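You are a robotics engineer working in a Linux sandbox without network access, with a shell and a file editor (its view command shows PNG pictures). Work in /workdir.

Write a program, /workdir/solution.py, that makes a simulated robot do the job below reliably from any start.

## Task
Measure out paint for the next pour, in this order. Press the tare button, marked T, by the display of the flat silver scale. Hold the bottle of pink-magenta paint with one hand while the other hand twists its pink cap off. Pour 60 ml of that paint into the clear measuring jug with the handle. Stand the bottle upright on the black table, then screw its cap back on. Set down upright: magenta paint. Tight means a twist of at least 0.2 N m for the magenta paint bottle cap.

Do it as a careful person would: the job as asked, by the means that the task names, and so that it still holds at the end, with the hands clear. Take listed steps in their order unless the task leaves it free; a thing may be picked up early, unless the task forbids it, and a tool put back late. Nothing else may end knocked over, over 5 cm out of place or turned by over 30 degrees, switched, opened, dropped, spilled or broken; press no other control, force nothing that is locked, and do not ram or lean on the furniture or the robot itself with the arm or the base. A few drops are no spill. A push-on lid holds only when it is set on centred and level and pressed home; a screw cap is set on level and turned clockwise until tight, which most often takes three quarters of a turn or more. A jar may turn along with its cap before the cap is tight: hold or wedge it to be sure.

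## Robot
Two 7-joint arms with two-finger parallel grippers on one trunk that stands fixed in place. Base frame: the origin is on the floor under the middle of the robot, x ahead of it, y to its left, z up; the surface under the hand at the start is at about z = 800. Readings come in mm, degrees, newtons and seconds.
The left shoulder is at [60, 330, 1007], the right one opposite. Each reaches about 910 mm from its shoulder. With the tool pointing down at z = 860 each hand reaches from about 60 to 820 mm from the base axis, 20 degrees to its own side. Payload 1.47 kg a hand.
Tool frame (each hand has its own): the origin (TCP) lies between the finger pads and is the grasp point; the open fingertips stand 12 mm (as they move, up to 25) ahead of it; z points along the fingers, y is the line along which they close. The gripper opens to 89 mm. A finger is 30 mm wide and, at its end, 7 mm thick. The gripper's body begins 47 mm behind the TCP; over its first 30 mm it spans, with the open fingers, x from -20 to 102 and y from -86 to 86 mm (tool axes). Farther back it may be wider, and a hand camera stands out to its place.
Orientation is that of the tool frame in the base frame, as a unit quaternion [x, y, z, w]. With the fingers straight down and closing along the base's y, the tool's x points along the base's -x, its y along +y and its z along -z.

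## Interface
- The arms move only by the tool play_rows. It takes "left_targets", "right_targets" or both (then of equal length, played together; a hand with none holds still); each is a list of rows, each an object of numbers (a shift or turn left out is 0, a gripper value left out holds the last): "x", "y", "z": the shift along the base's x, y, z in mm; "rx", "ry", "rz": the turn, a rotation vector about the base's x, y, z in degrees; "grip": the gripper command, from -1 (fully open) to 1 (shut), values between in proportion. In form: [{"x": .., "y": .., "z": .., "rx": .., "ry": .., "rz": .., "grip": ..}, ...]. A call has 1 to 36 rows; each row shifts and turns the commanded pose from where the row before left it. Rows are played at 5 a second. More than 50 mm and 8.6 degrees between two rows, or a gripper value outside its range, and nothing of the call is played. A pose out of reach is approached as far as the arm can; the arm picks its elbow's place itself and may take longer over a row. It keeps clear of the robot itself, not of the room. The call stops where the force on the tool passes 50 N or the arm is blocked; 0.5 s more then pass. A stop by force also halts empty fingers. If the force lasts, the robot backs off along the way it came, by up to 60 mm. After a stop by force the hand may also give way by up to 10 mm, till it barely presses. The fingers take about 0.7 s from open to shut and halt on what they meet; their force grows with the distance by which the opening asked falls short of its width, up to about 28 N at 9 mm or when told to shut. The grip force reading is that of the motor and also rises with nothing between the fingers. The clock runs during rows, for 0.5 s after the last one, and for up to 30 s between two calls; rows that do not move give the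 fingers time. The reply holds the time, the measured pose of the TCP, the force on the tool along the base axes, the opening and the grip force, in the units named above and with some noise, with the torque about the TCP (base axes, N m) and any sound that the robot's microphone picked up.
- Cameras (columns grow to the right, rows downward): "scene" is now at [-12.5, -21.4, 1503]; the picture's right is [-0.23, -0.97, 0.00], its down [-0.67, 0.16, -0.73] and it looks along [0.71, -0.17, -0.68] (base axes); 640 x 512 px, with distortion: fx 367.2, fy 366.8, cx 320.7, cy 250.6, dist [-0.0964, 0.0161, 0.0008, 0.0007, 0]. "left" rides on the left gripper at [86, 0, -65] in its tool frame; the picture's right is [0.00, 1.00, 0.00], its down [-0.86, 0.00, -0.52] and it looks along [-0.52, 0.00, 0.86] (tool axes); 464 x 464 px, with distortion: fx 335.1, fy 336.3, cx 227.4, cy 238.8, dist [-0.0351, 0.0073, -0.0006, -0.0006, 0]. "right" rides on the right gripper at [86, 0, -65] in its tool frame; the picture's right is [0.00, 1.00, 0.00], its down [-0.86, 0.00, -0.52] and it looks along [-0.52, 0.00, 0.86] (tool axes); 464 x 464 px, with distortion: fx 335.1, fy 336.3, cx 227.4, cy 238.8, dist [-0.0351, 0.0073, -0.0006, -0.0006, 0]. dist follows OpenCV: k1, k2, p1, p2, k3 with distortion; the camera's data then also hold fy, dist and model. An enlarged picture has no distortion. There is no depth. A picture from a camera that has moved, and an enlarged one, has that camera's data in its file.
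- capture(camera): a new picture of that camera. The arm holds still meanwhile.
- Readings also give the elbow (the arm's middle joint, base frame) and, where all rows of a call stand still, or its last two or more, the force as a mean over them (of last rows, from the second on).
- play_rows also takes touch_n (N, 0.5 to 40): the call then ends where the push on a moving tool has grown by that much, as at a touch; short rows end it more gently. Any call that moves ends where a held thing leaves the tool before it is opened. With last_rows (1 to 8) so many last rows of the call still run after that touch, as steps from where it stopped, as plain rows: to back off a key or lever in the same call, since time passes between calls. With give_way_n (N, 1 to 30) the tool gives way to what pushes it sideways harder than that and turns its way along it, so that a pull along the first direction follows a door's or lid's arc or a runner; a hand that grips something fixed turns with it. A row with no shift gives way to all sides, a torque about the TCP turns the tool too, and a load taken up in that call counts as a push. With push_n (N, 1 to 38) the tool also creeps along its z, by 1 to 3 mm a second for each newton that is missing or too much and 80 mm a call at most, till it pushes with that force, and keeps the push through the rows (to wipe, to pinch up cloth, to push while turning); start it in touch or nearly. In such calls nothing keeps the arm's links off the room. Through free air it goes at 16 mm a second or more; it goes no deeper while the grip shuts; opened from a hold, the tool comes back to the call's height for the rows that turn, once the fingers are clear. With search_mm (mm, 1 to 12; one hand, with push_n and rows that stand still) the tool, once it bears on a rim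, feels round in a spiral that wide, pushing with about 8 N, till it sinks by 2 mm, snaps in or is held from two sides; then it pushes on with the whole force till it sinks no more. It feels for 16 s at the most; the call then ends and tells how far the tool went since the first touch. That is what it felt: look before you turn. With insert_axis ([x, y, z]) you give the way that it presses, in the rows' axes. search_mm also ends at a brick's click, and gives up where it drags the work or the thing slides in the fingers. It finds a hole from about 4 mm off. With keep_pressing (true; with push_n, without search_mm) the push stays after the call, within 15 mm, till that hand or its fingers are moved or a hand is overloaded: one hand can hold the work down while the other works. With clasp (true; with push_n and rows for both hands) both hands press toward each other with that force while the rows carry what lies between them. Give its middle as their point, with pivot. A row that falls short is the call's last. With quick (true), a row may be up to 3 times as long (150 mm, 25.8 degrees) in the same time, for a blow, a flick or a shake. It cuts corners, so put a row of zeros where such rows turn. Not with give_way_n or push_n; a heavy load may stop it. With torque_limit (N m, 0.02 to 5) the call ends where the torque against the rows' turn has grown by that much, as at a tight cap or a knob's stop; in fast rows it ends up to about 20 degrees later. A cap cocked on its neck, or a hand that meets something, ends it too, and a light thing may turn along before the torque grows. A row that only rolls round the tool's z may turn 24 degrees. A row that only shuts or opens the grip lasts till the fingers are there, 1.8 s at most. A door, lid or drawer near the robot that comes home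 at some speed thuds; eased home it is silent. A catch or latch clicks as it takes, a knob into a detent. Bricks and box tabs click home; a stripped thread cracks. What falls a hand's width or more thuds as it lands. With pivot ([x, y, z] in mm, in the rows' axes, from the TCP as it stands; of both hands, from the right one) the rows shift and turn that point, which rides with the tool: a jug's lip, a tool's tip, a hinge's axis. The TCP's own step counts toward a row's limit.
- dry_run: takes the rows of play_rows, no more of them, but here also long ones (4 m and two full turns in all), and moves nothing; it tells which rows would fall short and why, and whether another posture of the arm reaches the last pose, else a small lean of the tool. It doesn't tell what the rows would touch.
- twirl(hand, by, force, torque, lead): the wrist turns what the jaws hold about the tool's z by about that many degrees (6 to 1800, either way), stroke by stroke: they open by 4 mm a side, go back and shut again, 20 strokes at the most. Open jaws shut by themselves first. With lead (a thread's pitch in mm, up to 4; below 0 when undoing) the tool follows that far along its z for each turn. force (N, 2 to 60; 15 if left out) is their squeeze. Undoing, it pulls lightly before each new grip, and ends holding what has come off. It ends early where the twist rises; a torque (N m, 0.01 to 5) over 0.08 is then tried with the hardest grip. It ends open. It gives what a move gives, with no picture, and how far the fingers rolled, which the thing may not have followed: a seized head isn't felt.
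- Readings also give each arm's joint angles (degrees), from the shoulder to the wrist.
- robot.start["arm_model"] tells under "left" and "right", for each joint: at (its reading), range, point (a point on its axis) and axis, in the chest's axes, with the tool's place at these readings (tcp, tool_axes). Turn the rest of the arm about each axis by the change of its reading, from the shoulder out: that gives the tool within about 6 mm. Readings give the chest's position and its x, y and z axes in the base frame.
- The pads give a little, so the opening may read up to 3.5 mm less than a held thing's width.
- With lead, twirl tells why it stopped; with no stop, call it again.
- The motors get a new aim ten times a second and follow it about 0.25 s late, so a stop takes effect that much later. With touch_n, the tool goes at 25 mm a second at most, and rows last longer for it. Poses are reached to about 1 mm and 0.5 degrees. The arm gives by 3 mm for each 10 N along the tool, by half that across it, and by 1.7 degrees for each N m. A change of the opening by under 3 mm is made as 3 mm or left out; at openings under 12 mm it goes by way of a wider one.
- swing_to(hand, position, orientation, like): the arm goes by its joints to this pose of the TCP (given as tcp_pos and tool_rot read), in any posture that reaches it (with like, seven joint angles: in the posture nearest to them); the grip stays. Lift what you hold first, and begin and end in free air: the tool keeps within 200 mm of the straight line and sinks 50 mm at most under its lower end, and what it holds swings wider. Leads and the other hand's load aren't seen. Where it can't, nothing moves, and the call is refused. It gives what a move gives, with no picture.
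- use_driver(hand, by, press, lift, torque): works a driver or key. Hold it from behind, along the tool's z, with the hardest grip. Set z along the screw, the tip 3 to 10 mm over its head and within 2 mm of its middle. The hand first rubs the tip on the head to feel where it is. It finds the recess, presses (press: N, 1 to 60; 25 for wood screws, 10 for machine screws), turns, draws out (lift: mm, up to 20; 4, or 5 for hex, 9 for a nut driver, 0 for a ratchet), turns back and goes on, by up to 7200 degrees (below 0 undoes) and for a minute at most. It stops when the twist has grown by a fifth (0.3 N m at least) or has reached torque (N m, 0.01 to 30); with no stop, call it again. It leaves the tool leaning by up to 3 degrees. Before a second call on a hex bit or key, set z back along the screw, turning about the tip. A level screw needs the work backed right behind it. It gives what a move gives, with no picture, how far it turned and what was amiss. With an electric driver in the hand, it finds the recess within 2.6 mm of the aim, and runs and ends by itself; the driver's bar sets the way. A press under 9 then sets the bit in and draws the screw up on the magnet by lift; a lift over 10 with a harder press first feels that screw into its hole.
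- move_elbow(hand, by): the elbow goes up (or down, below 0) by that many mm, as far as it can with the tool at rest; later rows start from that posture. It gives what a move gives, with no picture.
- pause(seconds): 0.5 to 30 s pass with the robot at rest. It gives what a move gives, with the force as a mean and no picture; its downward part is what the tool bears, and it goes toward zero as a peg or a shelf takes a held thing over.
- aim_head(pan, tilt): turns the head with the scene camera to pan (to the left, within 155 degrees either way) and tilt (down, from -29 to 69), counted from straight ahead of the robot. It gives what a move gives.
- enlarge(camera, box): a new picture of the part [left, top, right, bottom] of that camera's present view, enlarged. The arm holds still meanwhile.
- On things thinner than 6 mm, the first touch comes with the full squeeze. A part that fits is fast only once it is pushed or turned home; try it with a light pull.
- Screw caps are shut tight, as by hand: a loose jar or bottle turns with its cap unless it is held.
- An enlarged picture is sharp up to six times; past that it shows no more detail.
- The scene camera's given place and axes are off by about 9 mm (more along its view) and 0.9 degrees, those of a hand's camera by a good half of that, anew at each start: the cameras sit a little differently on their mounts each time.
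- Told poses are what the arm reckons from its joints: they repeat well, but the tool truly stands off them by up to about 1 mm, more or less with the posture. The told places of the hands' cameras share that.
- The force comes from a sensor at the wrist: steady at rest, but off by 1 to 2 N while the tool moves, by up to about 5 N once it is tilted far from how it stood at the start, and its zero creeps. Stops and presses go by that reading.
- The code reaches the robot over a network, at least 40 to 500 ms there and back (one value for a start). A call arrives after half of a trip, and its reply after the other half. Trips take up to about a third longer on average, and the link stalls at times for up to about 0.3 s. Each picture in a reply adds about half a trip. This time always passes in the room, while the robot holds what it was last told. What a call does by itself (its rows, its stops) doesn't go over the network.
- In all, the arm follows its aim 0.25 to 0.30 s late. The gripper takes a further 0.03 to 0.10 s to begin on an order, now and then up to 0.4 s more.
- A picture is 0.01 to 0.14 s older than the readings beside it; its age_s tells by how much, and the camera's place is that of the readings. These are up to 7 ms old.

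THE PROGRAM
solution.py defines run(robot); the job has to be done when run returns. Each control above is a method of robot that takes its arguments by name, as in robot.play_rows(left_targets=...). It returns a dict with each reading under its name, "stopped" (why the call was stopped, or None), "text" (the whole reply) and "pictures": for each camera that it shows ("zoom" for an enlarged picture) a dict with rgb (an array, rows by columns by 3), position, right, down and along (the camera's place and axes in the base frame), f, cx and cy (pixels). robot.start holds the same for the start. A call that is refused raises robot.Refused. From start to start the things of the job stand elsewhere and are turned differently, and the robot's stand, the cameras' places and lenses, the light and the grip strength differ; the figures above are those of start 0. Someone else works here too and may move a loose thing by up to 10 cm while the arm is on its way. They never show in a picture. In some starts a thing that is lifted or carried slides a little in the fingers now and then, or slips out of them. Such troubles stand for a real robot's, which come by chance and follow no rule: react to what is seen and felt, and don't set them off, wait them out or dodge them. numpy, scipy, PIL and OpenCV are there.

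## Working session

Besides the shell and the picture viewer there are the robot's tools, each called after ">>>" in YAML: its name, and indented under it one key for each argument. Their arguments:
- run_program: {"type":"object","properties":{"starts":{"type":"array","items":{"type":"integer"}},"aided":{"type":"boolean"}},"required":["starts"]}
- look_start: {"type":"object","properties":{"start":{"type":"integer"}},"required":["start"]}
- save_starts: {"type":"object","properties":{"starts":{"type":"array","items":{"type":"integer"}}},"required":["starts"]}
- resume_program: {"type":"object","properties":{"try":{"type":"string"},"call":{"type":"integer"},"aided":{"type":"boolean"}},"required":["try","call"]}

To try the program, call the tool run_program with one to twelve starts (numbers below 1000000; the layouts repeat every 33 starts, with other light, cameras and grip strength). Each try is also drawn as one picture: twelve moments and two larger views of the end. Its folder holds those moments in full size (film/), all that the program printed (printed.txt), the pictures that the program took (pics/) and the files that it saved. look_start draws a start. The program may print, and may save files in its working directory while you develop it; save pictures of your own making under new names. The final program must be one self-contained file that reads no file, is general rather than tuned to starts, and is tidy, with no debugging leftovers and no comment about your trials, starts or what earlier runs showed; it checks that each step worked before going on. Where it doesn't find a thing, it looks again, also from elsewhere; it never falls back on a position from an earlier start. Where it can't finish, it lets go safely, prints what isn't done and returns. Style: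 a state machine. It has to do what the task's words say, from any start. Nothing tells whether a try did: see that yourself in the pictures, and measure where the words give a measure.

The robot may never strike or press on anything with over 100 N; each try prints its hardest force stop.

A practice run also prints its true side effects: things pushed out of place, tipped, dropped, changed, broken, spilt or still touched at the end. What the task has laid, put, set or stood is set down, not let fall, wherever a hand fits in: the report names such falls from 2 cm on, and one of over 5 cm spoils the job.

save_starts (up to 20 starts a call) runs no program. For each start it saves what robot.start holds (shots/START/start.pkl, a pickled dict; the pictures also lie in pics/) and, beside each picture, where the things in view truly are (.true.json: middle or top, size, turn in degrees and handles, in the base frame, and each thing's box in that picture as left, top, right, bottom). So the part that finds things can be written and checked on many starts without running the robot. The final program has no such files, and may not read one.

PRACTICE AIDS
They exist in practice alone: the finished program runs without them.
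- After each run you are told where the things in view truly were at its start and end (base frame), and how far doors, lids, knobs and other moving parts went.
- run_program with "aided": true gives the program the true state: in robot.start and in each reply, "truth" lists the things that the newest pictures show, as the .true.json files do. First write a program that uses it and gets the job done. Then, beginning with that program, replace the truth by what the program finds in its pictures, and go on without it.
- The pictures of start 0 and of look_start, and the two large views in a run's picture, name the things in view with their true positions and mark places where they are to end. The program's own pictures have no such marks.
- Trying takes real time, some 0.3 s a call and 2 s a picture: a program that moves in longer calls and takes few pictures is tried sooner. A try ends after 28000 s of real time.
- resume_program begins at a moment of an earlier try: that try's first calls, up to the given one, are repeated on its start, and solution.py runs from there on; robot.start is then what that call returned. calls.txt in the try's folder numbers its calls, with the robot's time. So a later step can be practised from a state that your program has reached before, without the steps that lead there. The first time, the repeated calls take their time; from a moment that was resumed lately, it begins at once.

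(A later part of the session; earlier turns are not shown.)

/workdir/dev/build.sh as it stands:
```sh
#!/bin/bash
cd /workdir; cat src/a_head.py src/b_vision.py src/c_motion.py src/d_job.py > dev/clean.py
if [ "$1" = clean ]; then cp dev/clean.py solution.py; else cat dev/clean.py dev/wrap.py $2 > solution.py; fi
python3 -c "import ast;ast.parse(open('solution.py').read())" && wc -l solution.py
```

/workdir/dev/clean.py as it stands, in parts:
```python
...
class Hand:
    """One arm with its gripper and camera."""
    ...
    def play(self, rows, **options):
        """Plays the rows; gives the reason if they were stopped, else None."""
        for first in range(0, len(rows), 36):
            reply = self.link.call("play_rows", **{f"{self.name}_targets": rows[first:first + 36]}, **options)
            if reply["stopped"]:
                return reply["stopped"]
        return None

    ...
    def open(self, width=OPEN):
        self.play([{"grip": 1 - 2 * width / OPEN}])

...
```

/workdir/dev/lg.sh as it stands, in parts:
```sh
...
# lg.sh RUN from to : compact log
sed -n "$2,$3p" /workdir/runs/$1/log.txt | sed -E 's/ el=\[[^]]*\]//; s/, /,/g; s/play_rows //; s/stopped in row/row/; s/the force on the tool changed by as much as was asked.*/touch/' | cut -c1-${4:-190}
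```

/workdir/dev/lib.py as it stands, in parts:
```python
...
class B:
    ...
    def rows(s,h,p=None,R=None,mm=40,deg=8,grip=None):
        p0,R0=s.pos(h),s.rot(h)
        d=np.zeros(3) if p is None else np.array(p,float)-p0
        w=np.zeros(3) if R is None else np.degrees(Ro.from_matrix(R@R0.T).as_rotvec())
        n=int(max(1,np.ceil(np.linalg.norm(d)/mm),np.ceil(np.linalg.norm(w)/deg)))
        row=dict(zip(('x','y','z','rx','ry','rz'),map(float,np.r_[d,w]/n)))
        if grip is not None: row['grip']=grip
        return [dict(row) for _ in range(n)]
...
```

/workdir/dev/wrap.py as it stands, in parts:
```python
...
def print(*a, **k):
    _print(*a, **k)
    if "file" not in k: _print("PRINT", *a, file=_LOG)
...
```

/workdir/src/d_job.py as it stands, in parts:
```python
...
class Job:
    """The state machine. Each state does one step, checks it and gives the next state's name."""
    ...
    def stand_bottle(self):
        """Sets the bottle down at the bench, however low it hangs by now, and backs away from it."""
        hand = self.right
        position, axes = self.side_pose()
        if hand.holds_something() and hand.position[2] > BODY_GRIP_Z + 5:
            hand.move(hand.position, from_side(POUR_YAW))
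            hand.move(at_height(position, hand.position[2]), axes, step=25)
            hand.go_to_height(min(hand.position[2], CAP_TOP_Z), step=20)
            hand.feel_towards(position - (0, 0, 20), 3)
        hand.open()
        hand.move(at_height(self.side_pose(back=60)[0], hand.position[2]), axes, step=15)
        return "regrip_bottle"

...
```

>>> run_program:
  starts: [28,31,34,35,36,37,38,39,40,41]
  aided: true

```text
start 28: the program ran to its end; ended at 417 s after 249 calls; force stops 0; side effects: none; picture: runs/025_start28/film.png
truly, at the start (base frame, mm): scale tare button middle [444.0, -435.0, 819.0], slid to -0.0 (shut 0.0, open 2.0); magenta paint bottle middle [545.0, -170.0, 867.0], turned 70.0 degrees; measuring jug middle [548.0, -395.0, 890.0], turned -90.0 degrees; painting table middle [750.0, 450.0, 400.0], turned -90.0 degrees; magenta paint bottle cap middle [545.0, -170.0, 931.0], turned 70.0 degrees
truly, at the end (base frame, mm): scale tare button middle [444.0, -435.0, 819.0], slid to -0.0 (shut 0.0, open 2.0); magenta paint bottle middle [417.0, 75.0, 867.0], turned 84.0 degrees; measuring jug middle [548.0, -395.0, 890.0], turned -90.0 degrees; painting table middle [750.0, 450.0, 400.0], turned -90.0 degrees; magenta paint bottle cap middle [417.0, 75.0, 931.0], turned 179.0 degrees; aqua paint cup middle [595.0, 123.0, 840.0], turned -90.0 degrees; blue stirring stick middle [679.0, 167.0, 856.0], turned -35.0 degrees; blue paint cup middle [662.0, 174.0, 840.0], turned -90.0 degrees; painting spatula middle [631.0, 272.0, 810.0], turned -169.0 degrees; teal stirring stick middle [745.0, 123.0, 853.0], turned -77.0 degrees; teal paint cup middle [743.0, 134.0, 840.0], turned -90.0 degrees
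truly, parts that move: scale tare button slides from 0 (shut) to 2 (open) mm: -0 at the start, -0 to 1 on the way, -0 at the end; torch gas knob turns from 0 (shut) to 90 (open) degrees: 0 at the start, 0 to 0 on the way, 0 at the end; torch igniter slides from 0 (shut) to 5 (open) mm: -0 at the start, -0 to -0 on the way, -0 at the end
The scale shows 59 g of paint.
The job is done.

start 31: the program ran to its end; ended at 466 s after 269 calls; force stops 0; side effects: none; picture: runs/025_start31/film.png
truly, at the start (base frame, mm): scale tare button middle [394.0, -435.0, 819.0], slid to -0.0 (shut 0.0, open 2.0); magenta paint bottle middle [341.0, -106.0, 867.0], turned -61.0 degrees; measuring jug middle [498.0, -395.0, 890.0], turned -90.0 degrees; painting table middle [700.0, 450.0, 400.0], turned -90.0 degrees; magenta paint bottle cap middle [341.0, -106.0, 931.0], turned -61.0 degrees; aqua stirring stick middle [541.0, 112.0, 853.0], turned -107.0 degrees; aqua paint cup middle [545.0, 123.0, 840.0], turned -90.0 degrees
truly, at the end (base frame, mm): scale tare button middle [394.0, -435.0, 819.0], slid to -0.0 (shut 0.0, open 2.0); magenta paint bottle middle [369.0, 79.0, 867.0], turned -65.0 degrees; measuring jug middle [498.0, -395.0, 890.0], turned -90.0 degrees; painting table middle [700.0, 450.0, 400.0], turned -90.0 degrees; magenta paint bottle cap middle [369.0, 79.0, 931.0], turned 88.0 degrees; aqua stirring stick middle [541.0, 112.0, 853.0], turned -107.0 degrees; aqua paint cup middle [545.0, 123.0, 840.0], turned -90.0 degrees; blue stirring stick middle [629.0, 167.0, 856.0], turned -35.0 degrees; blue paint cup middle [612.0, 174.0, 840.0], turned -90.0 degrees; painting spatula middle [581.0, 272.0, 810.0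], turned -169.0 degrees; teal stirring stick middle [695.0, 123.0, 853.0], turned -77.0 degrees; teal paint cup middle [693.0, 134.0, 840.0], turned -90.0 degrees
truly, parts that move: scale tare button slides from 0 (shut) to 2 (open) mm: -0 at the start, -0 to 1.6 on the way, -0 at the end
The scale shows 62 g of paint.
The job is done.

start 34: the program ran to its end; ended at 448 s after 286 calls; force stops 0; side effects: none; picture: runs/025_start34/film.png
truly, at the start (base frame, mm): scale tare button middle [394.0, -485.0, 819.0], slid to -0.0 (shut 0.0, open 2.0); magenta paint bottle middle [305.0, 21.0, 867.0], turned 167.0 degrees; measuring jug middle [498.0, -445.0, 890.0], turned -90.0 degrees; painting table middle [700.0, 400.0, 400.0], turned -90.0 degrees; magenta paint bottle cap middle [305.0, 21.0, 931.0], turned 167.0 degrees; aqua stirring stick middle [541.0, 62.0, 853.0], turned -107.0 degrees; aqua paint cup middle [545.0, 73.0, 840.0], turned -90.0 degrees; blue stirring stick middle [629.0, 117.0, 856.0], turned -35.0 degrees
truly, at the end (base frame, mm): scale tare button middle [394.0, -485.0, 819.0], slid to -0.0 (shut 0.0, open 2.0); magenta paint bottle middle [367.0, 31.0, 867.0], turned 175.0 degrees; measuring jug middle [498.0, -445.0, 890.0], turned -90.0 degrees; painting table middle [700.0, 400.0, 400.0], turned -90.0 degrees; magenta paint bottle cap middle [367.0, 31.0, 931.0], turned -91.0 degrees; aqua stirring stick middle [541.0, 62.0, 853.0], turned -107.0 degrees; aqua paint cup middle [545.0, 73.0, 840.0], turned -90.0 degrees; blue stirring stick middle [629.0, 117.0, 856.0], turned -35.0 degrees; blue paint cup middle [612.0, 124.0, 840.0], turned -90.0 degrees; painting spatula middle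 [581.0, 222.0, 810.0], turned -169.0 degrees; teal stirring stick middle [695.0, 73.0, 853.0], turned -77.0 degrees; teal paint cup middle [693.0, 84.0, 840.0], turned -90.0 degrees; plastic paint spreader middle [670.0, -130.0, 804.0], turned -20.0 degrees
truly, parts that move: scale tare button slides from 0 (shut) to 2 (open) mm: -0 at the start, -0 to 1.5 on the way, -0 at the end
carry to jug: the bottle slid in the fingers
The scale shows 61 g of paint.
The job is done.

start 35: the program ran to its end; ended at 447 s after 262 calls; force stops 0; side effects: none; picture: runs/025_start35/film.png
truly, at the start (base frame, mm): scale tare button middle [444.0, -535.0, 819.0], slid to -0.0 (shut 0.0, open 2.0); magenta paint bottle middle [499.0, -52.0, 867.0], turned 0.0 degrees; measuring jug middle [548.0, -495.0, 890.0], turned -90.0 degrees; painting table middle [750.0, 350.0, 400.0], turned -90.0 degrees; magenta paint bottle cap middle [499.0, -52.0, 931.0], turned 0.0 degrees; aqua stirring stick middle [591.0, 12.0, 853.0], turned -107.0 degrees; aqua paint cup middle [595.0, 23.0, 840.0], turned -90.0 degrees
truly, at the end (base frame, mm): scale tare button middle [444.0, -535.0, 819.0], slid to -0.0 (shut 0.0, open 2.0); magenta paint bottle middle [419.0, -24.0, 867.0], turned -5.0 degrees; measuring jug middle [548.0, -495.0, 890.0], turned -90.0 degrees; painting table middle [750.0, 350.0, 400.0], turned -90.0 degrees; magenta paint bottle cap middle [419.0, -24.0, 931.0], turned 95.0 degrees; aqua stirring stick middle [591.0, 12.0, 853.0], turned -107.0 degrees; aqua paint cup middle [595.0, 23.0, 840.0], turned -90.0 degrees; blue stirring stick middle [679.0, 67.0, 856.0], turned -35.0 degrees; blue paint cup middle [662.0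, 74.0, 840.0], turned -90.0 degrees; painting spatula middle [631.0, 172.0, 810.0], turned -169.0 degrees; teal stirring stick middle [745.0, 23.0, 853.0], turned -77.0 degrees; teal paint cup middle [743.0, 34.0, 840.0], turned -90.0 degrees; plastic paint spreader middle [720.0, -180.0, 804.0], turned -20.0 degrees
truly, parts that move: scale tare button slides from 0 (shut) to 2 (open) mm: -0 at the start, -0 to 1.6 on the way, -0 at the end
The scale shows 60 g of paint.
The job is done.

start 36: the program ran to its end; ended at 434 s after 270 calls; force stops 0; side effects: none; picture: runs/025_start36/film.png
truly, at the start (base frame, mm): scale tare button middle [394.0, -485.0, 819.0], slid to -0.0 (shut 0.0, open 2.0); magenta paint bottle middle [386.0, -290.0, 867.0], turned -61.0 degrees; measuring jug middle [498.0, -445.0, 890.0], turned -90.0 degrees; painting table middle [700.0, 400.0, 400.0], turned -90.0 degrees; magenta paint bottle cap middle [386.0, -290.0, 931.0], turned -61.0 degrees; aqua stirring stick middle [541.0, 62.0, 853.0], turned -107.0 degrees; aqua paint cup middle [545.0, 73.0, 840.0], turned -90.0 degrees
truly, at the end (base frame, mm): scale tare button middle [394.0, -485.0, 819.0], slid to -0.0 (shut 0.0, open 2.0); magenta paint bottle middle [370.0, 26.0, 867.0], turned -66.0 degrees; measuring jug middle [498.0, -445.0, 890.0], turned -90.0 degrees; painting table middle [700.0, 400.0, 400.0], turned -90.0 degrees; magenta paint bottle cap middle [370.0, 26.0, 931.0], turned 35.0 degrees; aqua stirring stick middle [541.0, 62.0, 853.0], turned -107.0 degrees; aqua paint cup middle [545.0, 73.0, 840.0], turned -90.0 degrees; blue stirring stick middle [629.0, 117.0, 856.0], turned -35.0 degrees; blue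 paint cup middle [612.0, 124.0, 840.0], turned -90.0 degrees; painting spatula middle [581.0, 222.0, 810.0], turned -169.0 degrees; teal stirring stick middle [695.0, 73.0, 853.0], turned -77.0 degrees; teal paint cup middle [693.0, 84.0, 840.0], turned -90.0 degrees; plastic paint spreader middle [670.0, -130.0, 804.0], turned -20.0 degrees
truly, parts that move: scale tare button slides from 0 (shut) to 2 (open) mm: -0 at the start, -0 to 1.6 on the way, -0 at the end
The scale shows 61 g of paint.
The job is done.

start 37: the program ran to its end; ended at 371 s after 264 calls; force stops 0; side effects: none; picture: runs/025_start37/film.png
truly, at the start (base frame, mm): scale tare button middle [394.0, -485.0, 819.0], slid to -0.0 (shut 0.0, open 2.0); magenta paint bottle middle [314.0, -178.0, 867.0], turned -92.0 degrees; measuring jug middle [498.0, -445.0, 890.0], turned -90.0 degrees; painting table middle [700.0, 400.0, 400.0], turned -90.0 degrees; magenta paint bottle cap middle [314.0, -178.0, 931.0], turned -92.0 degrees; aqua stirring stick middle [541.0, 62.0, 853.0], turned -107.0 degrees; aqua paint cup middle [545.0, 73.0, 840.0], turned -90.0 degrees; blue stirring stick middle [629.0, 117.0, 856.0], turned -35.0 degrees; blue paint cup middle [612.0, 124.0, 840.0], turned -90.0 degrees; painting spatula middle [581.0, 222.0, 810.0], turned -169.0 degrees; teal stirring stick middle [695.0, 73.0, 853.0], turned -77.0 degrees
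truly, at the end (base frame, mm): scale tare button middle [394.0, -485.0, 819.0], slid to -0.0 (shut 0.0, open 2.0); magenta paint bottle middle [370.0, 25.0, 867.0], turned -96.0 degrees; measuring jug middle [498.0, -445.0, 890.0], turned -90.0 degrees; painting table middle [700.0, 400.0, 400.0], turned -90.0 degrees; magenta paint bottle cap middle [370.0, 25.0, 931.0], turned 5.0 degrees; aqua stirring stick middle [541.0, 62.0, 853.0], turned -107.0 degrees; aqua paint cup middle [545.0, 73.0, 840.0], turned -90.0 degrees; blue stirring stick middle [629.0, 117.0, 856.0], turned -35.0 degrees; blue paint cup middle [612.0, 124.0, 840.0], turned -90.0 degrees; painting spatula middle [581.0, 222.0, 810.0], turned -169.0 degrees; teal stirring stick middle [695.0, 73.0, 853.0], turned -77.0 degrees; teal paint cup middle [693.0, 84.0, 840.0], turned -90.0 degrees; plastic paint spreader middle [670.0, -130.0, 804.0], turned -20.0 degrees
truly, parts that move: scale tare button slides from 0 (shut) to 2 (open) mm: -0 at the start, -0 to 1.6 on the way, -0 at the end
The scale shows 59 g of paint.
The job is done.

start 38: the program ran to its end; ended at 479 s after 243 calls; force stops 0; side effects: none; picture: runs/025_start38/film.png
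truly, at the start (base frame, mm): scale tare button middle [444.0, -485.0, 819.0], slid to -0.0 (shut 0.0, open 2.0); magenta paint bottle middle [371.0, -230.0, 867.0], turned -82.0 degrees; measuring jug middle [548.0, -445.0, 890.0], turned -90.0 degrees; painting table middle [750.0, 400.0, 400.0], turned -90.0 degrees; magenta paint bottle cap middle [371.0, -230.0, 931.0], turned -82.0 degrees
truly, at the end (base frame, mm): scale tare button middle [444.0, -485.0, 819.0], slid to -0.0 (shut 0.0, open 2.0); magenta paint bottle middle [418.0, 26.0, 867.0], turned -95.0 degrees; measuring jug middle [548.0, -445.0, 890.0], turned -90.0 degrees; painting table middle [750.0, 400.0, 400.0], turned -90.0 degrees; magenta paint bottle cap middle [418.0, 26.0, 931.0], turned 16.0 degrees; aqua paint cup middle [595.0, 73.0, 840.0], turned -90.0 degrees; blue stirring stick middle [679.0, 117.0, 856.0], turned -35.0 degrees; blue paint cup middle [662.0, 124.0, 840.0], turned -90.0 degrees; painting spatula middle [631.0, 222.0, 810.0], turned -169.0 degrees; teal stirring stick middle [745.0, 73.0, 853.0], turned -77.0 degrees; teal paint cup middle [743.0, 84.0, 840.0], turned -90.0 degrees; plastic paint spreader middle [720.0, -130.0, 804.0], turned -20.0 degrees
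truly, parts that move: scale tare button slides from 0 (shut) to 2 (open) mm: -0 at the start, -0 to 0.9 on the way, -0 at the end
The scale shows 58 g of paint.
The job is done.

start 39: the program ran to its end; ended at 400 s after 265 calls; force stops 0; side effects: none; picture: runs/025_start39/film.png
truly, at the start (base frame, mm): scale tare button middle [394.0, -435.0, 819.0], slid to -0.0 (shut 0.0, open 2.0); magenta paint bottle middle [467.0, -225.0, 867.0], turned -143.0 degrees; measuring jug middle [498.0, -395.0, 890.0], turned -90.0 degrees; painting table middle [700.0, 450.0, 400.0], turned -90.0 degrees; magenta paint bottle cap middle [467.0, -225.0, 931.0], turned -143.0 degrees; aqua stirring stick middle [541.0, 112.0, 853.0], turned -107.0 degrees; scale middle [480.0, -380.0, 809.0], turned -90.0 degrees; aqua paint cup middle [545.0, 123.0, 840.0], turned -90.0 degrees; blue stirring stick middle [629.0, 167.0, 856.0], turned -35.0 degrees
truly, at the end (base frame, mm): scale tare button middle [394.0, -435.0, 819.0], slid to -0.0 (shut 0.0, open 2.0); magenta paint bottle middle [370.0, 77.0, 867.0], turned -155.0 degrees; measuring jug middle [498.0, -395.0, 890.0], turned -90.0 degrees; painting table middle [700.0, 450.0, 400.0], turned -90.0 degrees; magenta paint bottle cap middle [370.0, 77.0, 931.0], turned -5.0 degrees; aqua stirring stick middle [541.0, 112.0, 853.0], turned -107.0 degrees; aqua paint cup middle [545.0, 123.0, 840.0], turned -90.0 degrees; blue stirring stick middle [629.0, 167.0, 856.0], turned -35.0 degrees; blue paint cup middle [612.0, 174.0, 840.0], turned -90.0 degrees; painting spatula middle [581.0, 272.0, 810.0], turned -169.0 degrees; teal stirring stick middle [695.0, 123.0, 853.0],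 turned -77.0 degrees; teal paint cup middle [693.0, 134.0, 840.0], turned -90.0 degrees
truly, parts that move: scale tare button slides from 0 (shut) to 2 (open) mm: -0 at the start, -0 to 1.3 on the way, -0 at the end; torch gas knob turns from 0 (shut) to 90 (open) degrees: 0 at the start, 0 to 0 on the way, 0 at the end; torch igniter slides from 0 (shut) to 5 (open) mm: -0 at the start, -0 to -0 on the way, -0 at the end
The scale shows 60 g of paint.
The job is done.

start 40: the program ran to its end; ended at 417 s after 276 calls; force stops 0; side effects: none; picture: runs/025_start40/film.png
truly, at the start (base frame, mm): scale tare button middle [444.0, -485.0, 819.0], slid to -0.0 (shut 0.0, open 2.0); magenta paint bottle middle [558.0, -146.0, 867.0], turned -96.0 degrees; measuring jug middle [548.0, -445.0, 890.0], turned -90.0 degrees; painting table middle [750.0, 400.0, 400.0], turned -90.0 degrees; magenta paint bottle cap middle [558.0, -146.0, 931.0], turned -96.0 degrees; aqua stirring stick middle [591.0, 62.0, 853.0], turned -107.0 degrees; aqua paint cup middle [595.0, 73.0, 840.0], turned -90.0 degrees; painting spatula middle [631.0, 222.0, 810.0], turned -169.0 degrees; blue stirring stick middle [679.0, 117.0, 856.0], turned -35.0 degrees; blue paint cup middle [662.0, 124.0, 840.0], turned -90.0 degrees
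truly, at the end (base frame, mm): scale tare button middle [444.0, -485.0, 819.0], slid to -0.0 (shut 0.0, open 2.0); magenta paint bottle middle [414.0, 30.0, 867.0], turned -95.0 degrees; measuring jug middle [548.0, -445.0, 890.0], turned -90.0 degrees; painting table middle [750.0, 400.0, 400.0], turned -90.0 degrees; magenta paint bottle cap middle [414.0, 30.0, 931.0], turned 4.0 degrees; aqua stirring stick middle [591.0, 62.0, 853.0], turned -107.0 degrees; aqua paint cup middle [595.0, 73.0, 840.0], turned -90.0 degrees; blue stirring stick middle [679.0, 117.0, 856.0], turned -35.0 degrees; blue paint cup middle [662.0, 124.0, 840.0], turned -90.0 degrees; painting spatula middle [631.0, 222.0, 810.0], turned -169.0 degrees; teal stirring stick middle [745.0, 73.0, 853.0], turned -77.0 degrees; teal paint cup middle [743.0, 84.0, 840.0], turned -90.0 degrees; plastic paint spreader middle [720.0, -130.0, 804.0], turned -20.0 degrees
truly, parts that move: scale tare button slides from 0 (shut) to 2 (open) mm: -0 at the start, -0 to 2 on the way, -0 at the end; torch gas knob turns from 0 (shut) to 90 (open) degrees: 0 at the start, 0 to 0 on the way, 0 at the end; torch igniter slides from 0 (shut) to 5 (open) mm: -0 at the start, -0 to -0 on the way, -0 at the end
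The scale shows 60 g of paint.
The job is done.

start 41: the program ran to its end; ended at 400 s after 259 calls; force stops 0; side effects: none; picture: runs/025_start41/film.png
truly, at the start (base frame, mm): scale tare button middle [394.0, -485.0, 819.0], slid to -0.0 (shut 0.0, open 2.0); magenta paint bottle middle [269.0, -149.0, 867.0], turned -75.0 degrees; measuring jug middle [498.0, -445.0, 890.0], turned -90.0 degrees; painting table middle [700.0, 400.0, 400.0], turned -90.0 degrees; magenta paint bottle cap middle [269.0, -149.0, 931.0], turned -75.0 degrees; aqua stirring stick middle [541.0, 62.0, 853.0], turned -107.0 degrees; aqua paint cup middle [545.0, 73.0, 840.0], turned -90.0 degrees
truly, at the end (base frame, mm): scale tare button middle [394.0, -485.0, 819.0], slid to -0.0 (shut 0.0, open 2.0); magenta paint bottle middle [367.0, 25.0, 867.0], turned -71.0 degrees; measuring jug middle [498.0, -445.0, 890.0], turned -90.0 degrees; painting table middle [700.0, 400.0, 400.0], turned -90.0 degrees; magenta paint bottle cap middle [367.0, 25.0, 931.0], turned 25.0 degrees; aqua stirring stick middle [541.0, 62.0, 853.0], turned -107.0 degrees; aqua paint cup middle [545.0, 73.0, 840.0], turned -90.0 degrees; blue stirring stick middle [629.0, 117.0, 856.0], turned -35.0 degrees; blue paint cup middle [612.0, 124.0, 840.0], turned -90.0 degrees; painting spatula middle [581.0, 222.0, 810.0], turned -169.0 degrees; teal stirring stick middle [695.0, 73.0, 853.0], turned -77.0 degrees; teal paint cup middle [693.0, 84.0, 840.0], turned -90.0 degrees; plastic paint spreader middle [670.0, -130.0, 804.0], turned -20.0 degrees
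truly, parts that move: scale tare button slides from 0 (shut) to 2 (open) mm: -0 at the start, -0 to 1.6 on the way, -0 at the end
The scale shows 58 g of paint.
The job is done.
```

```bash
cd /workdir; python3 - <<'EOF'
import re,glob
for f in sorted(glob.glob('/workdir/runs/025_*/log.txt')):
    pts=[];caps=[]
    for l in open(f):
        if 'shut' in l and 'fetch' in l: break
        m=re.search(r'\[tle \[([-\d.]+), ([-\d.]+)',l)
        if m:
            p=(float(m.group(1)),float(m.group(2)))
            if not pts or abs(p[0]-pts[-1][1][0])+abs(p[1]-pts[-1][1][1])>3: pts.append((l.split()[:3],p))
    T=open(f).read()
    print(f[14:-8], pts if len(pts)>1 else '', re.findall(r'find_paint -> (.*)',T), re.findall(r'cap_lower_edge -> (.*)',T), re.findall(r'find_jug -> (.*)',T).count('None'))
EOF
n=$(grep -n "carry_to_jug" runs/025_start34/log.txt | head -1 | cut -d: -f1); sed -n "$n,+34p" runs/025_start34/log.txt | sed -E 's/ el=\[[^]]*\]//; s/, /,/g; s/ q=\[[^]]*\]//; s/\[cap.*//; s/play_rows //; s/stopped in row/row/; s/the force on the tool changed by as much as was asked[^[]*/touch /' | cut -c1-170
```

```text
025_start28  ['[10.5  0.   4. ]', '[ 4.5 -0.   7. ]', '[ 4.5 -1.   7. ]'] ['185', '411', '161', '179'] 0
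025_start31  ['[10.5 -3.   1. ]', '[10.5 -3.   1. ]', '[ 6. -3.  1.]'] ['158', '445', '139', '160'] 0
025_start34  ['[6.  0.  2.5]', '[-57.   0.   4.]', '[6.  0.  5.5]', '[ 4.5 -0.   5.5]', '[ 3.  -0.   8.5]'] ['211', '427', '186', '201'] 0
025_start35  ['[-1.5  5.  10. ]', '[1.5 5.  4. ]', '[1.5 5.  5.5]'] ['178', '425', '160', '177'] 0
025_start36  ['[13.5 -1.  -0.5]', '[13.5 -1.  -0.5]', '[15.  -1.  -3.5]'] ['135', '443', '116', '136'] 0
025_start37  ['[21.  3. -2.]', '[22.5  4.  -5. ]', '[21.  4. -2.]'] ['204', '437', '180', '201'] 0
025_start38  ['[28.5  2.  -3.5]', '[28.5  1.  -3.5]', '[25.5  2.  -2. ]'] ['184', '437', '160', '182'] 0
025_start39  ['[ 1.5  2.  -0.5]', '[0. 2. 1.]', '[ 1.5  2.  -0.5]'] ['215', '452', '191', '202'] 0
025_start40  ['[16.5 -1.  -2. ]', '[18. -1. -5.]', '[15. -1. -2.]'] ['183', '421', '163', '186'] 0
025_start41  ['[10.5  4.   1. ]', '[12.   4.  -0.5]', '[15.   4.  -6.5]'] ['145', '457', '119', '143'] 0
99 t=182.2 carry_to_jug>watch_scale aim_head [tle [368.0,26.0,868.0] tilt 0] 
100 t=182.2 carry_to_jug>paint_in_hand capture [tle [368.0,26.0,868.0] tilt 0] 
      find_paint -> [6.  0.  2.5]
101 t=185.5 carry_to_jug>go_to_height R p=[367.5,23.8,1040.1] w=46.1 g=26.6 F=[0.2,0.5,-2.0] [tle [367.0,28.0,984.0] tilt 0] 
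102 t=185.5 carry_to_jug>check_slide>paint_in_hand capture [tle [367.0,28.0,984.0] tilt 0] 
      find_paint -> [-57.   0.   4.]
PRINT carry to jug: the bottle slid in the fingers
103 t=187.0 stand_bottle R p=[367.5,23.4,1040.1] w=46.1 g=26.9 F=[0.6,0.4,-1.6] [tle [367.0,28.0,984.0] tilt 0] 
104 t=188.7 stand_bottle R p=[367.8,23.2,1040.6] w=46.1 g=27.0 F=[0.3,0.3,-1.7] [tle [367.0,28.0,985.0] tilt 0] 
105 t=190.7 stand_bottle>go_to_height R p=[368.3,23.5,938.3] w=46.1 g=27.0 F=[0.5,0.1,-1.5] [tle [367.0,29.0,883.0] tilt 0] 
106 t=192.8 stand_bottle>feel_towards R p=[368.4,23.9,923.4] w=46.1 g=26.7 F=[0.4,0.3,-0.4] STOP row 7 (right hand): touch [tle [368.0,29.0,868.0] tilt 0] 
107 t=194.2 stand_bottle>open R p=[368.4,24.0,923.5] w=88.8 g=0.0 F=[0.3,0.3,0.3] [tle [368.0,29.0,867.0] tilt 0] 
108 t=195.9 stand_bottle R p=[377.4,-36.7,923.2] w=88.8 g=0.0 F=[0.6,0.3,-0.1] [tle [368.0,29.0,867.0] tilt 0] 
109 t=201.1 regrip_bottle>feel_towards R p=[378.0,-36.0,857.1] w=88.8 g=0.1 F=[0.6,0.2,0.0] [tle [368.0,29.0,867.0] tilt 0] 
110 t=202.1 regrip_bottle>move_exactly R p=[379.0,-36.6,858.6] w=88.8 g=0.1 F=[0.5,0.2,0.0] [tle [368.0,29.0,867.0] tilt 0] 
111 t=203.0 regrip_bottle>move_exactly R p=[377.8,-35.8,857.3] w=88.8 g=0.0 F=[0.5,0.4,0.1] [tle [368.0,29.0,867.0] tilt 0] 
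112 t=203.9 regrip_bottle>move_exactly R p=[378.8,-36.4,858.3] w=88.8 g=0.1 F=[0.5,0.1,-0.1] [tle [368.0,29.0,867.0] tilt 0] 
113 t=204.9 regrip_bottle>move_exactly R p=[378.9,-36.3,858.4] w=88.8 g=0.0 F=[0.6,0.1,0.0] [tle [368.0,29.0,867.0] tilt 0] 
114 t=204.9 regrip_bottle capture [tle [368.0,29.0,867.0] tilt 0] 
      find_foot -> [367.9  23.1 801. ]
115 t=207.0 regrip_bottle>move_exactly R p=[378.0,-33.7,857.8] w=88.8 g=0.0 F=[0.6,0.1,0.2] [tle [368.0,29.0,867.0] tilt 0] 
116 t=208.0 regrip_bottle>move_exactly R p=[377.2,-33.2,857.6] w=88.8 g=0.1 F=[0.5,0.2,-0.1] [tle [368.0,29.0,867.0] tilt 0] 
117 t=208.9 regrip_bottle>move_exactly R p=[378.6,-32.9,857.5] w=88.8 g=0.1 F=[0.6,0.2,0.0] [tle [368.0,29.0,867.0] tilt 0] 
118 t=209.9 regrip_bottle>move_exactly R p=[377.9,-32.3,858.5] w=88.8 g=0.1 F=[0.5,0.3,0.2] [tle [368.0,29.0,867.0] tilt 0] 
119 t=209.9 regrip_bottle capture [tle [368.0,29.0,867.0] tilt 0] 
      find_foot -> [368.1  23.4 801. ]
120 t=215.0 regrip_bottle>close_on_bottle>feel_towards R p=[367.2,25.1,858.4] w=88.8 g=0.0 F=[0.5,0.3,0.2] [tle [368.0,29.0,867.0] tilt 0] 
121 t=215.9 regrip_bottle>close_on_bottle>move_exactly R p=[368.0,26.8,857.5] w=88.8 g=0.1 F=[0.5,0.0,0.2] [tle [368.0,29.0,867.0] tilt 0] 
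122 t=216.9 regrip_bottle>close_on_bottle>move_exactly R p=[367.8,25.6,858.9] w=88.8 g=0.2 F=[0.5,0.2,0.0] [tle [368.0,29.0,867.0] tilt 0] 
123 t=217.8 regrip_bottle>close_on_bottle>move_exactly R p=[367.2,27.1,857.8] w=88.8 g=0.1 F=[0.5,0.3,0.1] [tle [368.0,29.0,867.0] tilt 0] 
124 t=219.0 regrip_bottle>close_on_bottle>move_exactly R p=[368.3,26.4,857.7] w=88.8 g=0.1 F=[0.6,0.1,0.0] [tle [368.0,29.0,867.0] tilt 0] 
125 t=220.9 regrip_bottle>close_on_bottle>shut R p=[368.4,26.4,857.7] w=52.0 g=27.2 F=[0.8,0.1,0.0] [tle [368.0,29.0,868.0] tilt 0] 
126 t=222.1 carry_to_jug>watch_scale aim_head [tle [368.0,29.0,868.0] tilt 0] 
127 t=222.1 carry_to_jug>paint_in_hand capture [tle [368.0,29.0,868.0] tilt 0] 
      find_paint -> [6.  0.  5.5]
```

```bash
cd /workdir && sed -i 's/hand.go_to_height(min(hand.position\[2\], CAP_TOP_Z), step=20)/hand.go_to_height(min(hand.position[2], CAP_TOP_Z + 15), step=20)/' src/d_job.py && cat > dev/x4.py <<'EOF'

# fault injection, chosen by layout
_FAULTS = {(305,21):"drop_lay", (499,-52):"drop_neck", (314,-178):"drop_back", (526,-169):"cap_moved", (345,-113):"bottle_moved",
           (364,-121):"open_moved", (385,-170):"jug_overlap", (411,-130):"drop_pick", (347,-57):"drop_lay", (344,53):"drop_back", (442,31):"drop_neck"}
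_F = [None]
def _stack():
    who, f = [], _sys._getframe(1)
    while f: who.append(f.f_code.co_name); f = f.f_back
    return who
_play = Hand.play
def _inj(self, rows, **o):
    st, k = _stack(), None
    if self.name == "left" and "move" in st:
        if _F[0] == "drop_lay" and "lay_cap_down" in st: k = 1
        if _F[0] == "drop_neck" and "lay_cap_down" in st: rows = [{}, {}] + rows; k = 0
        if _F[0] == "drop_back" and "set_cap_on" in st and len(rows) > 5: k = 2
        if _F[0] == "drop_pick" and "pick_cap_up" in st and "go_to_height" in st and "take_cap" not in st: k = 1
    if k is not None:
        _F[0] = None
        _play(self, [dict(r, **({"grip": -0.1} if i == k else {})) for i, r in enumerate(rows[:k + 3])])
        _play(self, [{"grip": 1.0}]); return "left the tool"
    return _play(self, rows, **o)
Hand.play = _inj
_lay = Job.lay_cap_down
def lay_cap_down(self):
    if _F[0] != "cap_moved": return _lay(self)
    _F[0] = None; b = self.bench; self.bench = b + (60, -75, 0); nxt = _lay(self); self.bench = b; self.cap = self.cap - (60, -75, 0); return nxt
Job.lay_cap_down = lay_cap_down
_fetch = Job.fetch_bottle
def fetch_bottle(self):
    if _F[0] != "bottle_moved": return _fetch(self)
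    _F[0] = None; b = self.bench; self.bench = b + (-20, -80, 0); nxt = _fetch(self); self.bench = b; return nxt
Job.fetch_bottle = fetch_bottle
_stand = Job.stand_bottle
def stand_bottle(self):
    if _F[0] != "open_moved": return _stand(self)
    _F[0] = None; b = self.bench; self.bench = b + (-65, 60, 0); nxt = _stand(self); self.bench = b; return nxt
Job.stand_bottle = stand_bottle
_ov = Job.jug_overlap
def jug_overlap(self):
    if _F[0] == "jug_overlap" and "aim_at_jug" in _stack(): _F[0] = None; return 20
    return _ov(self)
Job.jug_overlap = jug_overlap
_run2 = run
def run(robot):
    c = [t["centre"] for t in robot.start["truth"] if t["name"] == "magenta paint bottle"][0]
    _F[0] = _FAULTS.get((round(c[0]), round(c[1]))); print("FAULT", _F[0]); _run2(robot)
EOF
dev/build.sh dev dev/x4.py
```

```text
1178 solution.py
```

>>> run_program:
  starts: [1,2,4,13,15,16,19,20]
  aided: true

```text
start 1: the program ran to its end; ended at 678 s after 450 calls; force stops 0; side effects: bottle magenta/cap tipped; picture: runs/026_start1/film.png
truly, at the start (base frame, mm): scale tare button middle [394.0, -485.0, 819.0], slid to -0.0 (shut 0.0, open 2.0); magenta paint bottle middle [305.0, 21.0, 867.0], turned 167.0 degrees; measuring jug middle [498.0, -445.0, 890.0], turned -90.0 degrees; painting table middle [700.0, 400.0, 400.0], turned -90.0 degrees; magenta paint bottle cap middle [305.0, 21.0, 931.0], turned 167.0 degrees
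truly, at the end (base frame, mm): scale tare button middle [394.0, -485.0, 819.0], slid to -0.0 (shut 0.0, open 2.0); magenta paint bottle middle [371.0, 25.0, 867.0], turned 175.0 degrees; measuring jug middle [498.0, -445.0, 890.0], turned -90.0 degrees; painting table middle [700.0, 400.0, 400.0], turned -90.0 degrees; magenta paint bottle cap middle [342.0, 222.0, 807.0], turned 125.0 degrees; aqua stirring stick middle [541.0, 62.0, 853.0], turned -107.0 degrees; aqua paint cup middle [545.0, 73.0, 840.0], turned -90.0 degrees; painting spatula middle [581.0, 222.0, 810.0], turned -169.0 degrees; blue stirring stick middle [629.0, 117.0, 856.0], turned -35.0 degrees; blue paint cup middle [612.0, 124.0, 840.0], turned -90.0 degrees; teal stirring stick middle [695.0, 73.0, 853.0], turned -77.0 degrees; teal paint cup middle [693.0, 84.0, 840.0], turned -90.0 degrees; plastic paint spreader middle [670.0, -130.0, 804.0], turned -20.0 degrees; pale blue stirring stick middle [689.0, 167.0, 853.0], turned -66.0 degrees; pale blue paint cup middle [684.0, 177.0, 840.0], turned -90.0 degrees
truly, parts that move: scale tare button slides from 0 (shut) to 2 (open) mm: -0 at the start, -0 to 1.1 on the way, -0 at the end
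FAULT drop_lay
lay cap down: the cap slipped from the fingers
The scale shows 65 g of paint.
set cap on: the cap didn't sink over the neck
set cap on: the cap didn't sink over the neck
pick cap up: the cap slipped from the fingers
pick cap up: the cap isn't where it was seen last
set cap on: the cap didn't sink over the neck
lay cap down: the cap slipped from the fingers
pick cap up: it was tried too often
Not done: screw the cap back on

start 2: the program ran to its end; ended at 451 s after 278 calls; force stops 0; side effects: none; picture: runs/026_start2/film.png
truly, at the start (base frame, mm): scale tare button middle [444.0, -535.0, 819.0], slid to -0.0 (shut 0.0, open 2.0); magenta paint bottle middle [499.0, -52.0, 867.0], turned 0.0 degrees; measuring jug middle [548.0, -495.0, 890.0], turned -90.0 degrees; painting table middle [750.0, 350.0, 400.0], turned -90.0 degrees; magenta paint bottle cap middle [499.0, -52.0, 931.0], turned 0.0 degrees; aqua stirring stick middle [591.0, 12.0, 853.0], turned -107.0 degrees; aqua paint cup middle [595.0, 23.0, 840.0], turned -90.0 degrees
truly, at the end (base frame, mm): scale tare button middle [444.0, -535.0, 819.0], slid to -0.0 (shut 0.0, open 2.0); magenta paint bottle middle [418.0, -25.0, 867.0], turned -6.0 degrees; measuring jug middle [548.0, -495.0, 890.0], turned -90.0 degrees; painting table middle [750.0, 350.0, 400.0], turned -90.0 degrees; magenta paint bottle cap middle [418.0, -25.0, 931.0], turned -129.0 degrees; aqua paint cup middle [595.0, 23.0, 840.0], turned -90.0 degrees; blue stirring stick middle [679.0, 67.0, 856.0], turned -35.0 degrees; blue paint cup middle [662.0, 74.0, 840.0], turned -90.0 degrees; painting spatula middle [631.0, 172.0, 810.0], turned -169.0 degrees; teal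 stirring stick middle [745.0, 23.0, 853.0], turned -77.0 degrees; teal paint cup middle [743.0, 34.0, 840.0], turned -90.0 degrees; plastic paint spreader middle [720.0, -180.0, 804.0], turned -20.0 degrees
truly, parts that move: scale tare button slides from 0 (shut) to 2 (open) mm: -0 at the start, -0 to 1.5 on the way, -0 at the end
FAULT drop_neck
lay cap down: the cap slipped from the fingers
lay cap down: the cap is still on the neck
The scale shows 59 g of paint.
The job is done.

start 4: the program ran to its end; ended at 1003 s after 458 calls; force stops 0; side effects: bottle magenta/cap tipped; picture: runs/026_start4/film.png
truly, at the start (base frame, mm): scale tare button middle [394.0, -485.0, 819.0], slid to -0.0 (shut 0.0, open 2.0); magenta paint bottle middle [314.0, -178.0, 867.0], turned -92.0 degrees; measuring jug middle [498.0, -445.0, 890.0], turned -90.0 degrees; painting table middle [700.0, 400.0, 400.0], turned -90.0 degrees; magenta paint bottle cap middle [314.0, -178.0, 931.0], turned -92.0 degrees; aqua stirring stick middle [541.0, 62.0, 853.0], turned -107.0 degrees; aqua paint cup middle [545.0, 73.0, 840.0], turned -90.0 degrees
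truly, at the end (base frame, mm): scale tare button middle [394.0, -485.0, 819.0], slid to -0.0 (shut 0.0, open 2.0); magenta paint bottle middle [368.0, 30.0, 867.0], turned -96.0 degrees; measuring jug middle [498.0, -445.0, 890.0], turned -90.0 degrees; painting table middle [700.0, 400.0, 400.0], turned -90.0 degrees; magenta paint bottle cap middle [370.0, 22.0, 942.0], turned 124.0 degrees; aqua paint cup middle [545.0, 73.0, 840.0], turned -90.0 degrees; blue stirring stick middle [629.0, 117.0, 856.0], turned -35.0 degrees; blue paint cup middle [612.0, 124.0, 840.0], turned -90.0 degrees; painting spatula middle [581.0, 222.0, 810.0], turned -169.0 degrees; teal paint cup middle [693.0, 84.0, 840.0], turned -90.0 degrees; pale blue stirring stick middle [689.0, 167.0, 853.0], turned -66.0 degrees; pale blue paint cup middle [684.0, 177.0, 840.0], turned -90.0 degrees
truly, parts that move: scale tare button slides from 0 (shut) to 2 (open) mm: -0 at the start, -0 to 1.3 on the way, -0 at the end
FAULT drop_back
The scale shows 59 g of paint.
set cap on: the cap slipped from the fingers
set cap on: the cap didn't sink over the neck
set cap on: the cap didn't sink over the neck
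set cap on: the cap didn't sink over the neck
set cap on: the cap didn't sink over the neck
screw cap on: the cap isn't tight yet
screw cap on: the cap isn't tight yet
screw cap on: the cap isn't tight yet
screw cap on: the cap isn't tight yet
screw cap on: the cap isn't tight yet
screw cap on: the cap isn't tight yet
screw cap on: it was tried too often
Not done: screw the cap back on

start 13: the program ran to its end; ended at 406 s after 268 calls; force stops 0; side effects: none; picture: runs/026_start13/film.png
truly, at the start (base frame, mm): scale tare button middle [394.0, -485.0, 819.0], slid to -0.0 (shut 0.0, open 2.0); magenta paint bottle middle [526.0, -169.0, 867.0], turned 90.0 degrees; measuring jug middle [498.0, -445.0, 890.0], turned -90.0 degrees; painting table middle [700.0, 400.0, 400.0], turned -90.0 degrees; magenta paint bottle cap middle [526.0, -169.0, 931.0], turned 90.0 degrees; aqua stirring stick middle [541.0, 62.0, 853.0], turned -107.0 degrees; aqua paint cup middle [545.0, 73.0, 840.0], turned -90.0 degrees; blue stirring stick middle [629.0, 117.0, 856.0], turned -35.0 degrees; blue paint cup middle [612.0, 124.0, 840.0], turned -90.0 degrees; painting spatula middle [581.0, 222.0, 810.0], turned -169.0 degrees; teal stirring stick middle [695.0, 73.0, 853.0], turned -77.0 degrees
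truly, at the end (base frame, mm): scale tare button middle [394.0, -485.0, 819.0], slid to -0.0 (shut 0.0, open 2.0); magenta paint bottle middle [369.0, 23.0, 867.0], turned 84.0 degrees; measuring jug middle [498.0, -445.0, 890.0], turned -90.0 degrees; painting table middle [700.0, 400.0, 400.0], turned -90.0 degrees; magenta paint bottle cap middle [369.0, 23.0, 931.0], turned 28.0 degrees; aqua stirring stick middle [541.0, 62.0, 853.0], turned -107.0 degrees; aqua paint cup middle [545.0, 73.0, 840.0], turned -90.0 degrees; blue stirring stick middle [629.0, 117.0, 856.0], turned -35.0 degrees; blue paint cup middle [612.0, 124.0, 840.0], turned -90.0 degrees; painting spatula middle [581.0, 222.0, 810.0], turned -169.0 degrees; teal stirring stick middle [695.0, 73.0, 853.0], turned -77.0 degrees; teal paint cup middle [693.0, 84.0, 840.0], turned -90.0 degrees; plastic paint spreader middle [670.0, -130.0, 804.0], turned -20.0 degrees
truly, parts that move: scale tare button slides from 0 (shut) to 2 (open) mm: -0 at the start, -0 to 1.3 on the way, -0 at the end; torch gas knob turns from 0 (shut) to 90 (open) degrees: 0 at the start, 0 to 0 on the way, 0 at the end; torch igniter slides from 0 (shut) to 5 (open) mm: -0 at the start, -0 to -0 on the way, -0 at the end
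FAULT cap_moved
The scale shows 60 g of paint.
The job is done.

start 15: the program ran to its end; ended at 760 s after 454 calls; force stops 0; side effects: bottle magenta/cap tipped; picture: runs/026_start15/film.png
truly, at the start (base frame, mm): scale tare button middle [394.0, -485.0, 819.0], slid to -0.0 (shut 0.0, open 2.0); magenta paint bottle middle [345.0, -113.0, 867.0], turned -42.0 degrees; measuring jug middle [498.0, -445.0, 890.0], turned -90.0 degrees; painting table middle [700.0, 400.0, 400.0], turned -90.0 degrees; magenta paint bottle cap middle [345.0, -113.0, 931.0], turned -42.0 degrees; aqua stirring stick middle [541.0, 62.0, 853.0], turned -107.0 degrees; aqua paint cup middle [545.0, 73.0, 840.0], turned -90.0 degrees
truly, at the end (base frame, mm): scale tare button middle [394.0, -485.0, 819.0], slid to -0.0 (shut 0.0, open 2.0); magenta paint bottle middle [377.0, 21.0, 867.0], turned -36.0 degrees; measuring jug middle [498.0, -445.0, 890.0], turned -90.0 degrees; painting table middle [700.0, 400.0, 400.0], turned -90.0 degrees; scale middle [480.0, -430.0, 809.0], turned -90.0 degrees; painting spatula middle [581.0, 222.0, 810.0], turned -169.0 degrees; magenta paint bottle cap middle [356.0, 87.0, 807.0], turned 6.0 degrees
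truly, parts that move: scale tare button slides from 0 (shut) to 2 (open) mm: -0 at the start, -0 to 0.9 on the way, -0 at the end
FAULT bottle_moved
hold bottle: the bottle isn't at its place
lay cap down: the cap slipped from the fingers
The scale shows 61 g of paint.
set cap on: the cap didn't sink over the neck
set cap on: the cap didn't sink over the neck
screw cap on: the cap isn't on the neck
pick cap up: the cap wasn't between the fingers
pick cap up: the cap wasn't between the fingers
pick cap up: the cap wasn't between the fingers
pick cap up: it was tried too often
Not done: screw the cap back on

start 16: the program ran to its end; ended at 388 s after 269 calls; force stops 0; side effects: none; picture: runs/026_start16/film.png
truly, at the start (base frame, mm): scale tare button middle [394.0, -485.0, 819.0], slid to -0.0 (shut 0.0, open 2.0); magenta paint bottle middle [364.0, -121.0, 867.0], turned 128.0 degrees; measuring jug middle [498.0, -445.0, 890.0], turned -90.0 degrees; painting table middle [700.0, 400.0, 400.0], turned -90.0 degrees; magenta paint bottle cap middle [364.0, -121.0, 931.0], turned 128.0 degrees
truly, at the end (base frame, mm): scale tare button middle [394.0, -485.0, 819.0], slid to -0.0 (shut 0.0, open 2.0); magenta paint bottle middle [305.0, 85.0, 867.0], turned 115.0 degrees; measuring jug middle [498.0, -445.0, 890.0], turned -90.0 degrees; painting table middle [700.0, 400.0, 400.0], turned -90.0 degrees; magenta paint bottle cap middle [305.0, 85.0, 931.0], turned 68.0 degrees; aqua stirring stick middle [541.0, 62.0, 853.0], turned -107.0 degrees; aqua paint cup middle [545.0, 73.0, 840.0], turned -90.0 degrees; painting spatula middle [581.0, 222.0, 810.0], turned -169.0 degrees; blue stirring stick middle [629.0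, 117.0, 856.0], turned -35.0 degrees; blue paint cup middle [612.0, 124.0, 840.0], turned -90.0 degrees
truly, parts that move: scale tare button slides from 0 (shut) to 2 (open) mm: -0 at the start, -0 to 0.9 on the way, -0 at the end
FAULT open_moved
The scale shows 59 g of paint.
The job is done.

start 19: the program ran to its end; ended at 481 s after 324 calls; force stops 0; side effects: none; picture: runs/026_start19/film.png
truly, at the start (base frame, mm): scale tare button middle [394.0, -435.0, 819.0], slid to -0.0 (shut 0.0, open 2.0); magenta paint bottle middle [385.0, -170.0, 867.0], turned -106.0 degrees; measuring jug middle [498.0, -395.0, 890.0], turned -90.0 degrees; painting table middle [700.0, 450.0, 400.0], turned -90.0 degrees; magenta paint bottle cap middle [385.0, -170.0, 931.0], turned -106.0 degrees; aqua stirring stick middle [541.0, 112.0, 853.0], turned -107.0 degrees; aqua paint cup middle [545.0, 123.0, 840.0], turned -90.0 degrees
truly, at the end (base frame, mm): scale tare button middle [394.0, -435.0, 819.0], slid to -0.0 (shut 0.0, open 2.0); magenta paint bottle middle [365.0, 77.0, 867.0], turned -95.0 degrees; measuring jug middle [525.0, -381.0, 890.0], turned -90.0 degrees; painting table middle [700.0, 450.0, 400.0], turned -90.0 degrees; magenta paint bottle cap middle [365.0, 77.0, 931.0], turned 37.0 degrees; aqua paint cup middle [545.0, 123.0, 840.0], turned -90.0 degrees; blue stirring stick middle [629.0, 167.0, 856.0], turned -35.0 degrees; blue paint cup middle [612.0, 174.0, 840.0], turned -90.0 degrees; painting spatula middle [581.0, 272.0, 810.0], turned -169.0 degrees; teal stirring stick middle [695.0, 123.0, 853.0], turned -77.0 degrees; teal paint cup middle [693.0, 134.0, 840.0], turned -90.0 degrees
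truly, parts that move: scale tare button slides from 0 (shut) to 2 (open) mm: -0 at the start, -0 to 1.6 on the way, -0 at the end; torch gas knob turns from 0 (shut) to 90 (open) degrees: 0 at the start, 0 to 0 on the way, 0 at the end
FAULT jug_overlap
aim at jug: the jug isn't seen clear of the display
carry to jug: the bottle slid in the fingers
The scale shows 59 g of paint.
The job is done.

start 20: the program ran to its end; ended at 422 s after 282 calls; force stops 0; side effects: none; picture: runs/026_start20/film.png
truly, at the start (base frame, mm): scale tare button middle [394.0, -485.0, 819.0], slid to -0.0 (shut 0.0, open 2.0); magenta paint bottle middle [411.0, -130.0, 867.0], turned 3.0 degrees; measuring jug middle [498.0, -445.0, 890.0], turned -90.0 degrees; painting table middle [700.0, 400.0, 400.0], turned -90.0 degrees; magenta paint bottle cap middle [411.0, -130.0, 931.0], turned 3.0 degrees; aqua stirring stick middle [541.0, 62.0, 853.0], turned -107.0 degrees; aqua paint cup middle [545.0, 73.0, 840.0], turned -90.0 degrees; blue stirring stick middle [629.0, 117.0, 856.0], turned -35.0 degrees; blue paint cup middle [612.0, 124.0, 840.0], turned -90.0 degrees
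truly, at the end (base frame, mm): scale tare button middle [394.0, -485.0, 819.0], slid to -0.0 (shut 0.0, open 2.0); magenta paint bottle middle [369.0, 25.0, 867.0], turned -5.0 degrees; measuring jug middle [498.0, -445.0, 890.0], turned -90.0 degrees; painting table middle [700.0, 400.0, 400.0], turned -90.0 degrees; magenta paint bottle cap middle [369.0, 25.0, 931.0], turned 91.0 degrees; aqua paint cup middle [545.0, 73.0, 840.0], turned -90.0 degrees; blue stirring stick middle [629.0, 117.0, 856.0], turned -35.0 degrees; blue paint cup middle [612.0, 124.0, 840.0], turned -90.0 degrees; painting spatula middle [581.0, 222.0, 810.0], turned -169.0 degrees; teal stirring stick middle [695.0, 73.0, 853.0], turned -77.0 degrees; teal paint cup middle [693.0, 84.0, 840.0], turned -90.0 degrees; plastic paint spreader middle [670.0, -130.0, 804.0], turned -20.0 degrees
truly, parts that move: scale tare button slides from 0 (shut) to 2 (open) mm: -0 at the start, -0 to 1.2 on the way, -0 at the end
FAULT drop_pick
The scale shows 59 g of paint.
pick cap up: the cap slipped from the fingers
The job is done.
```

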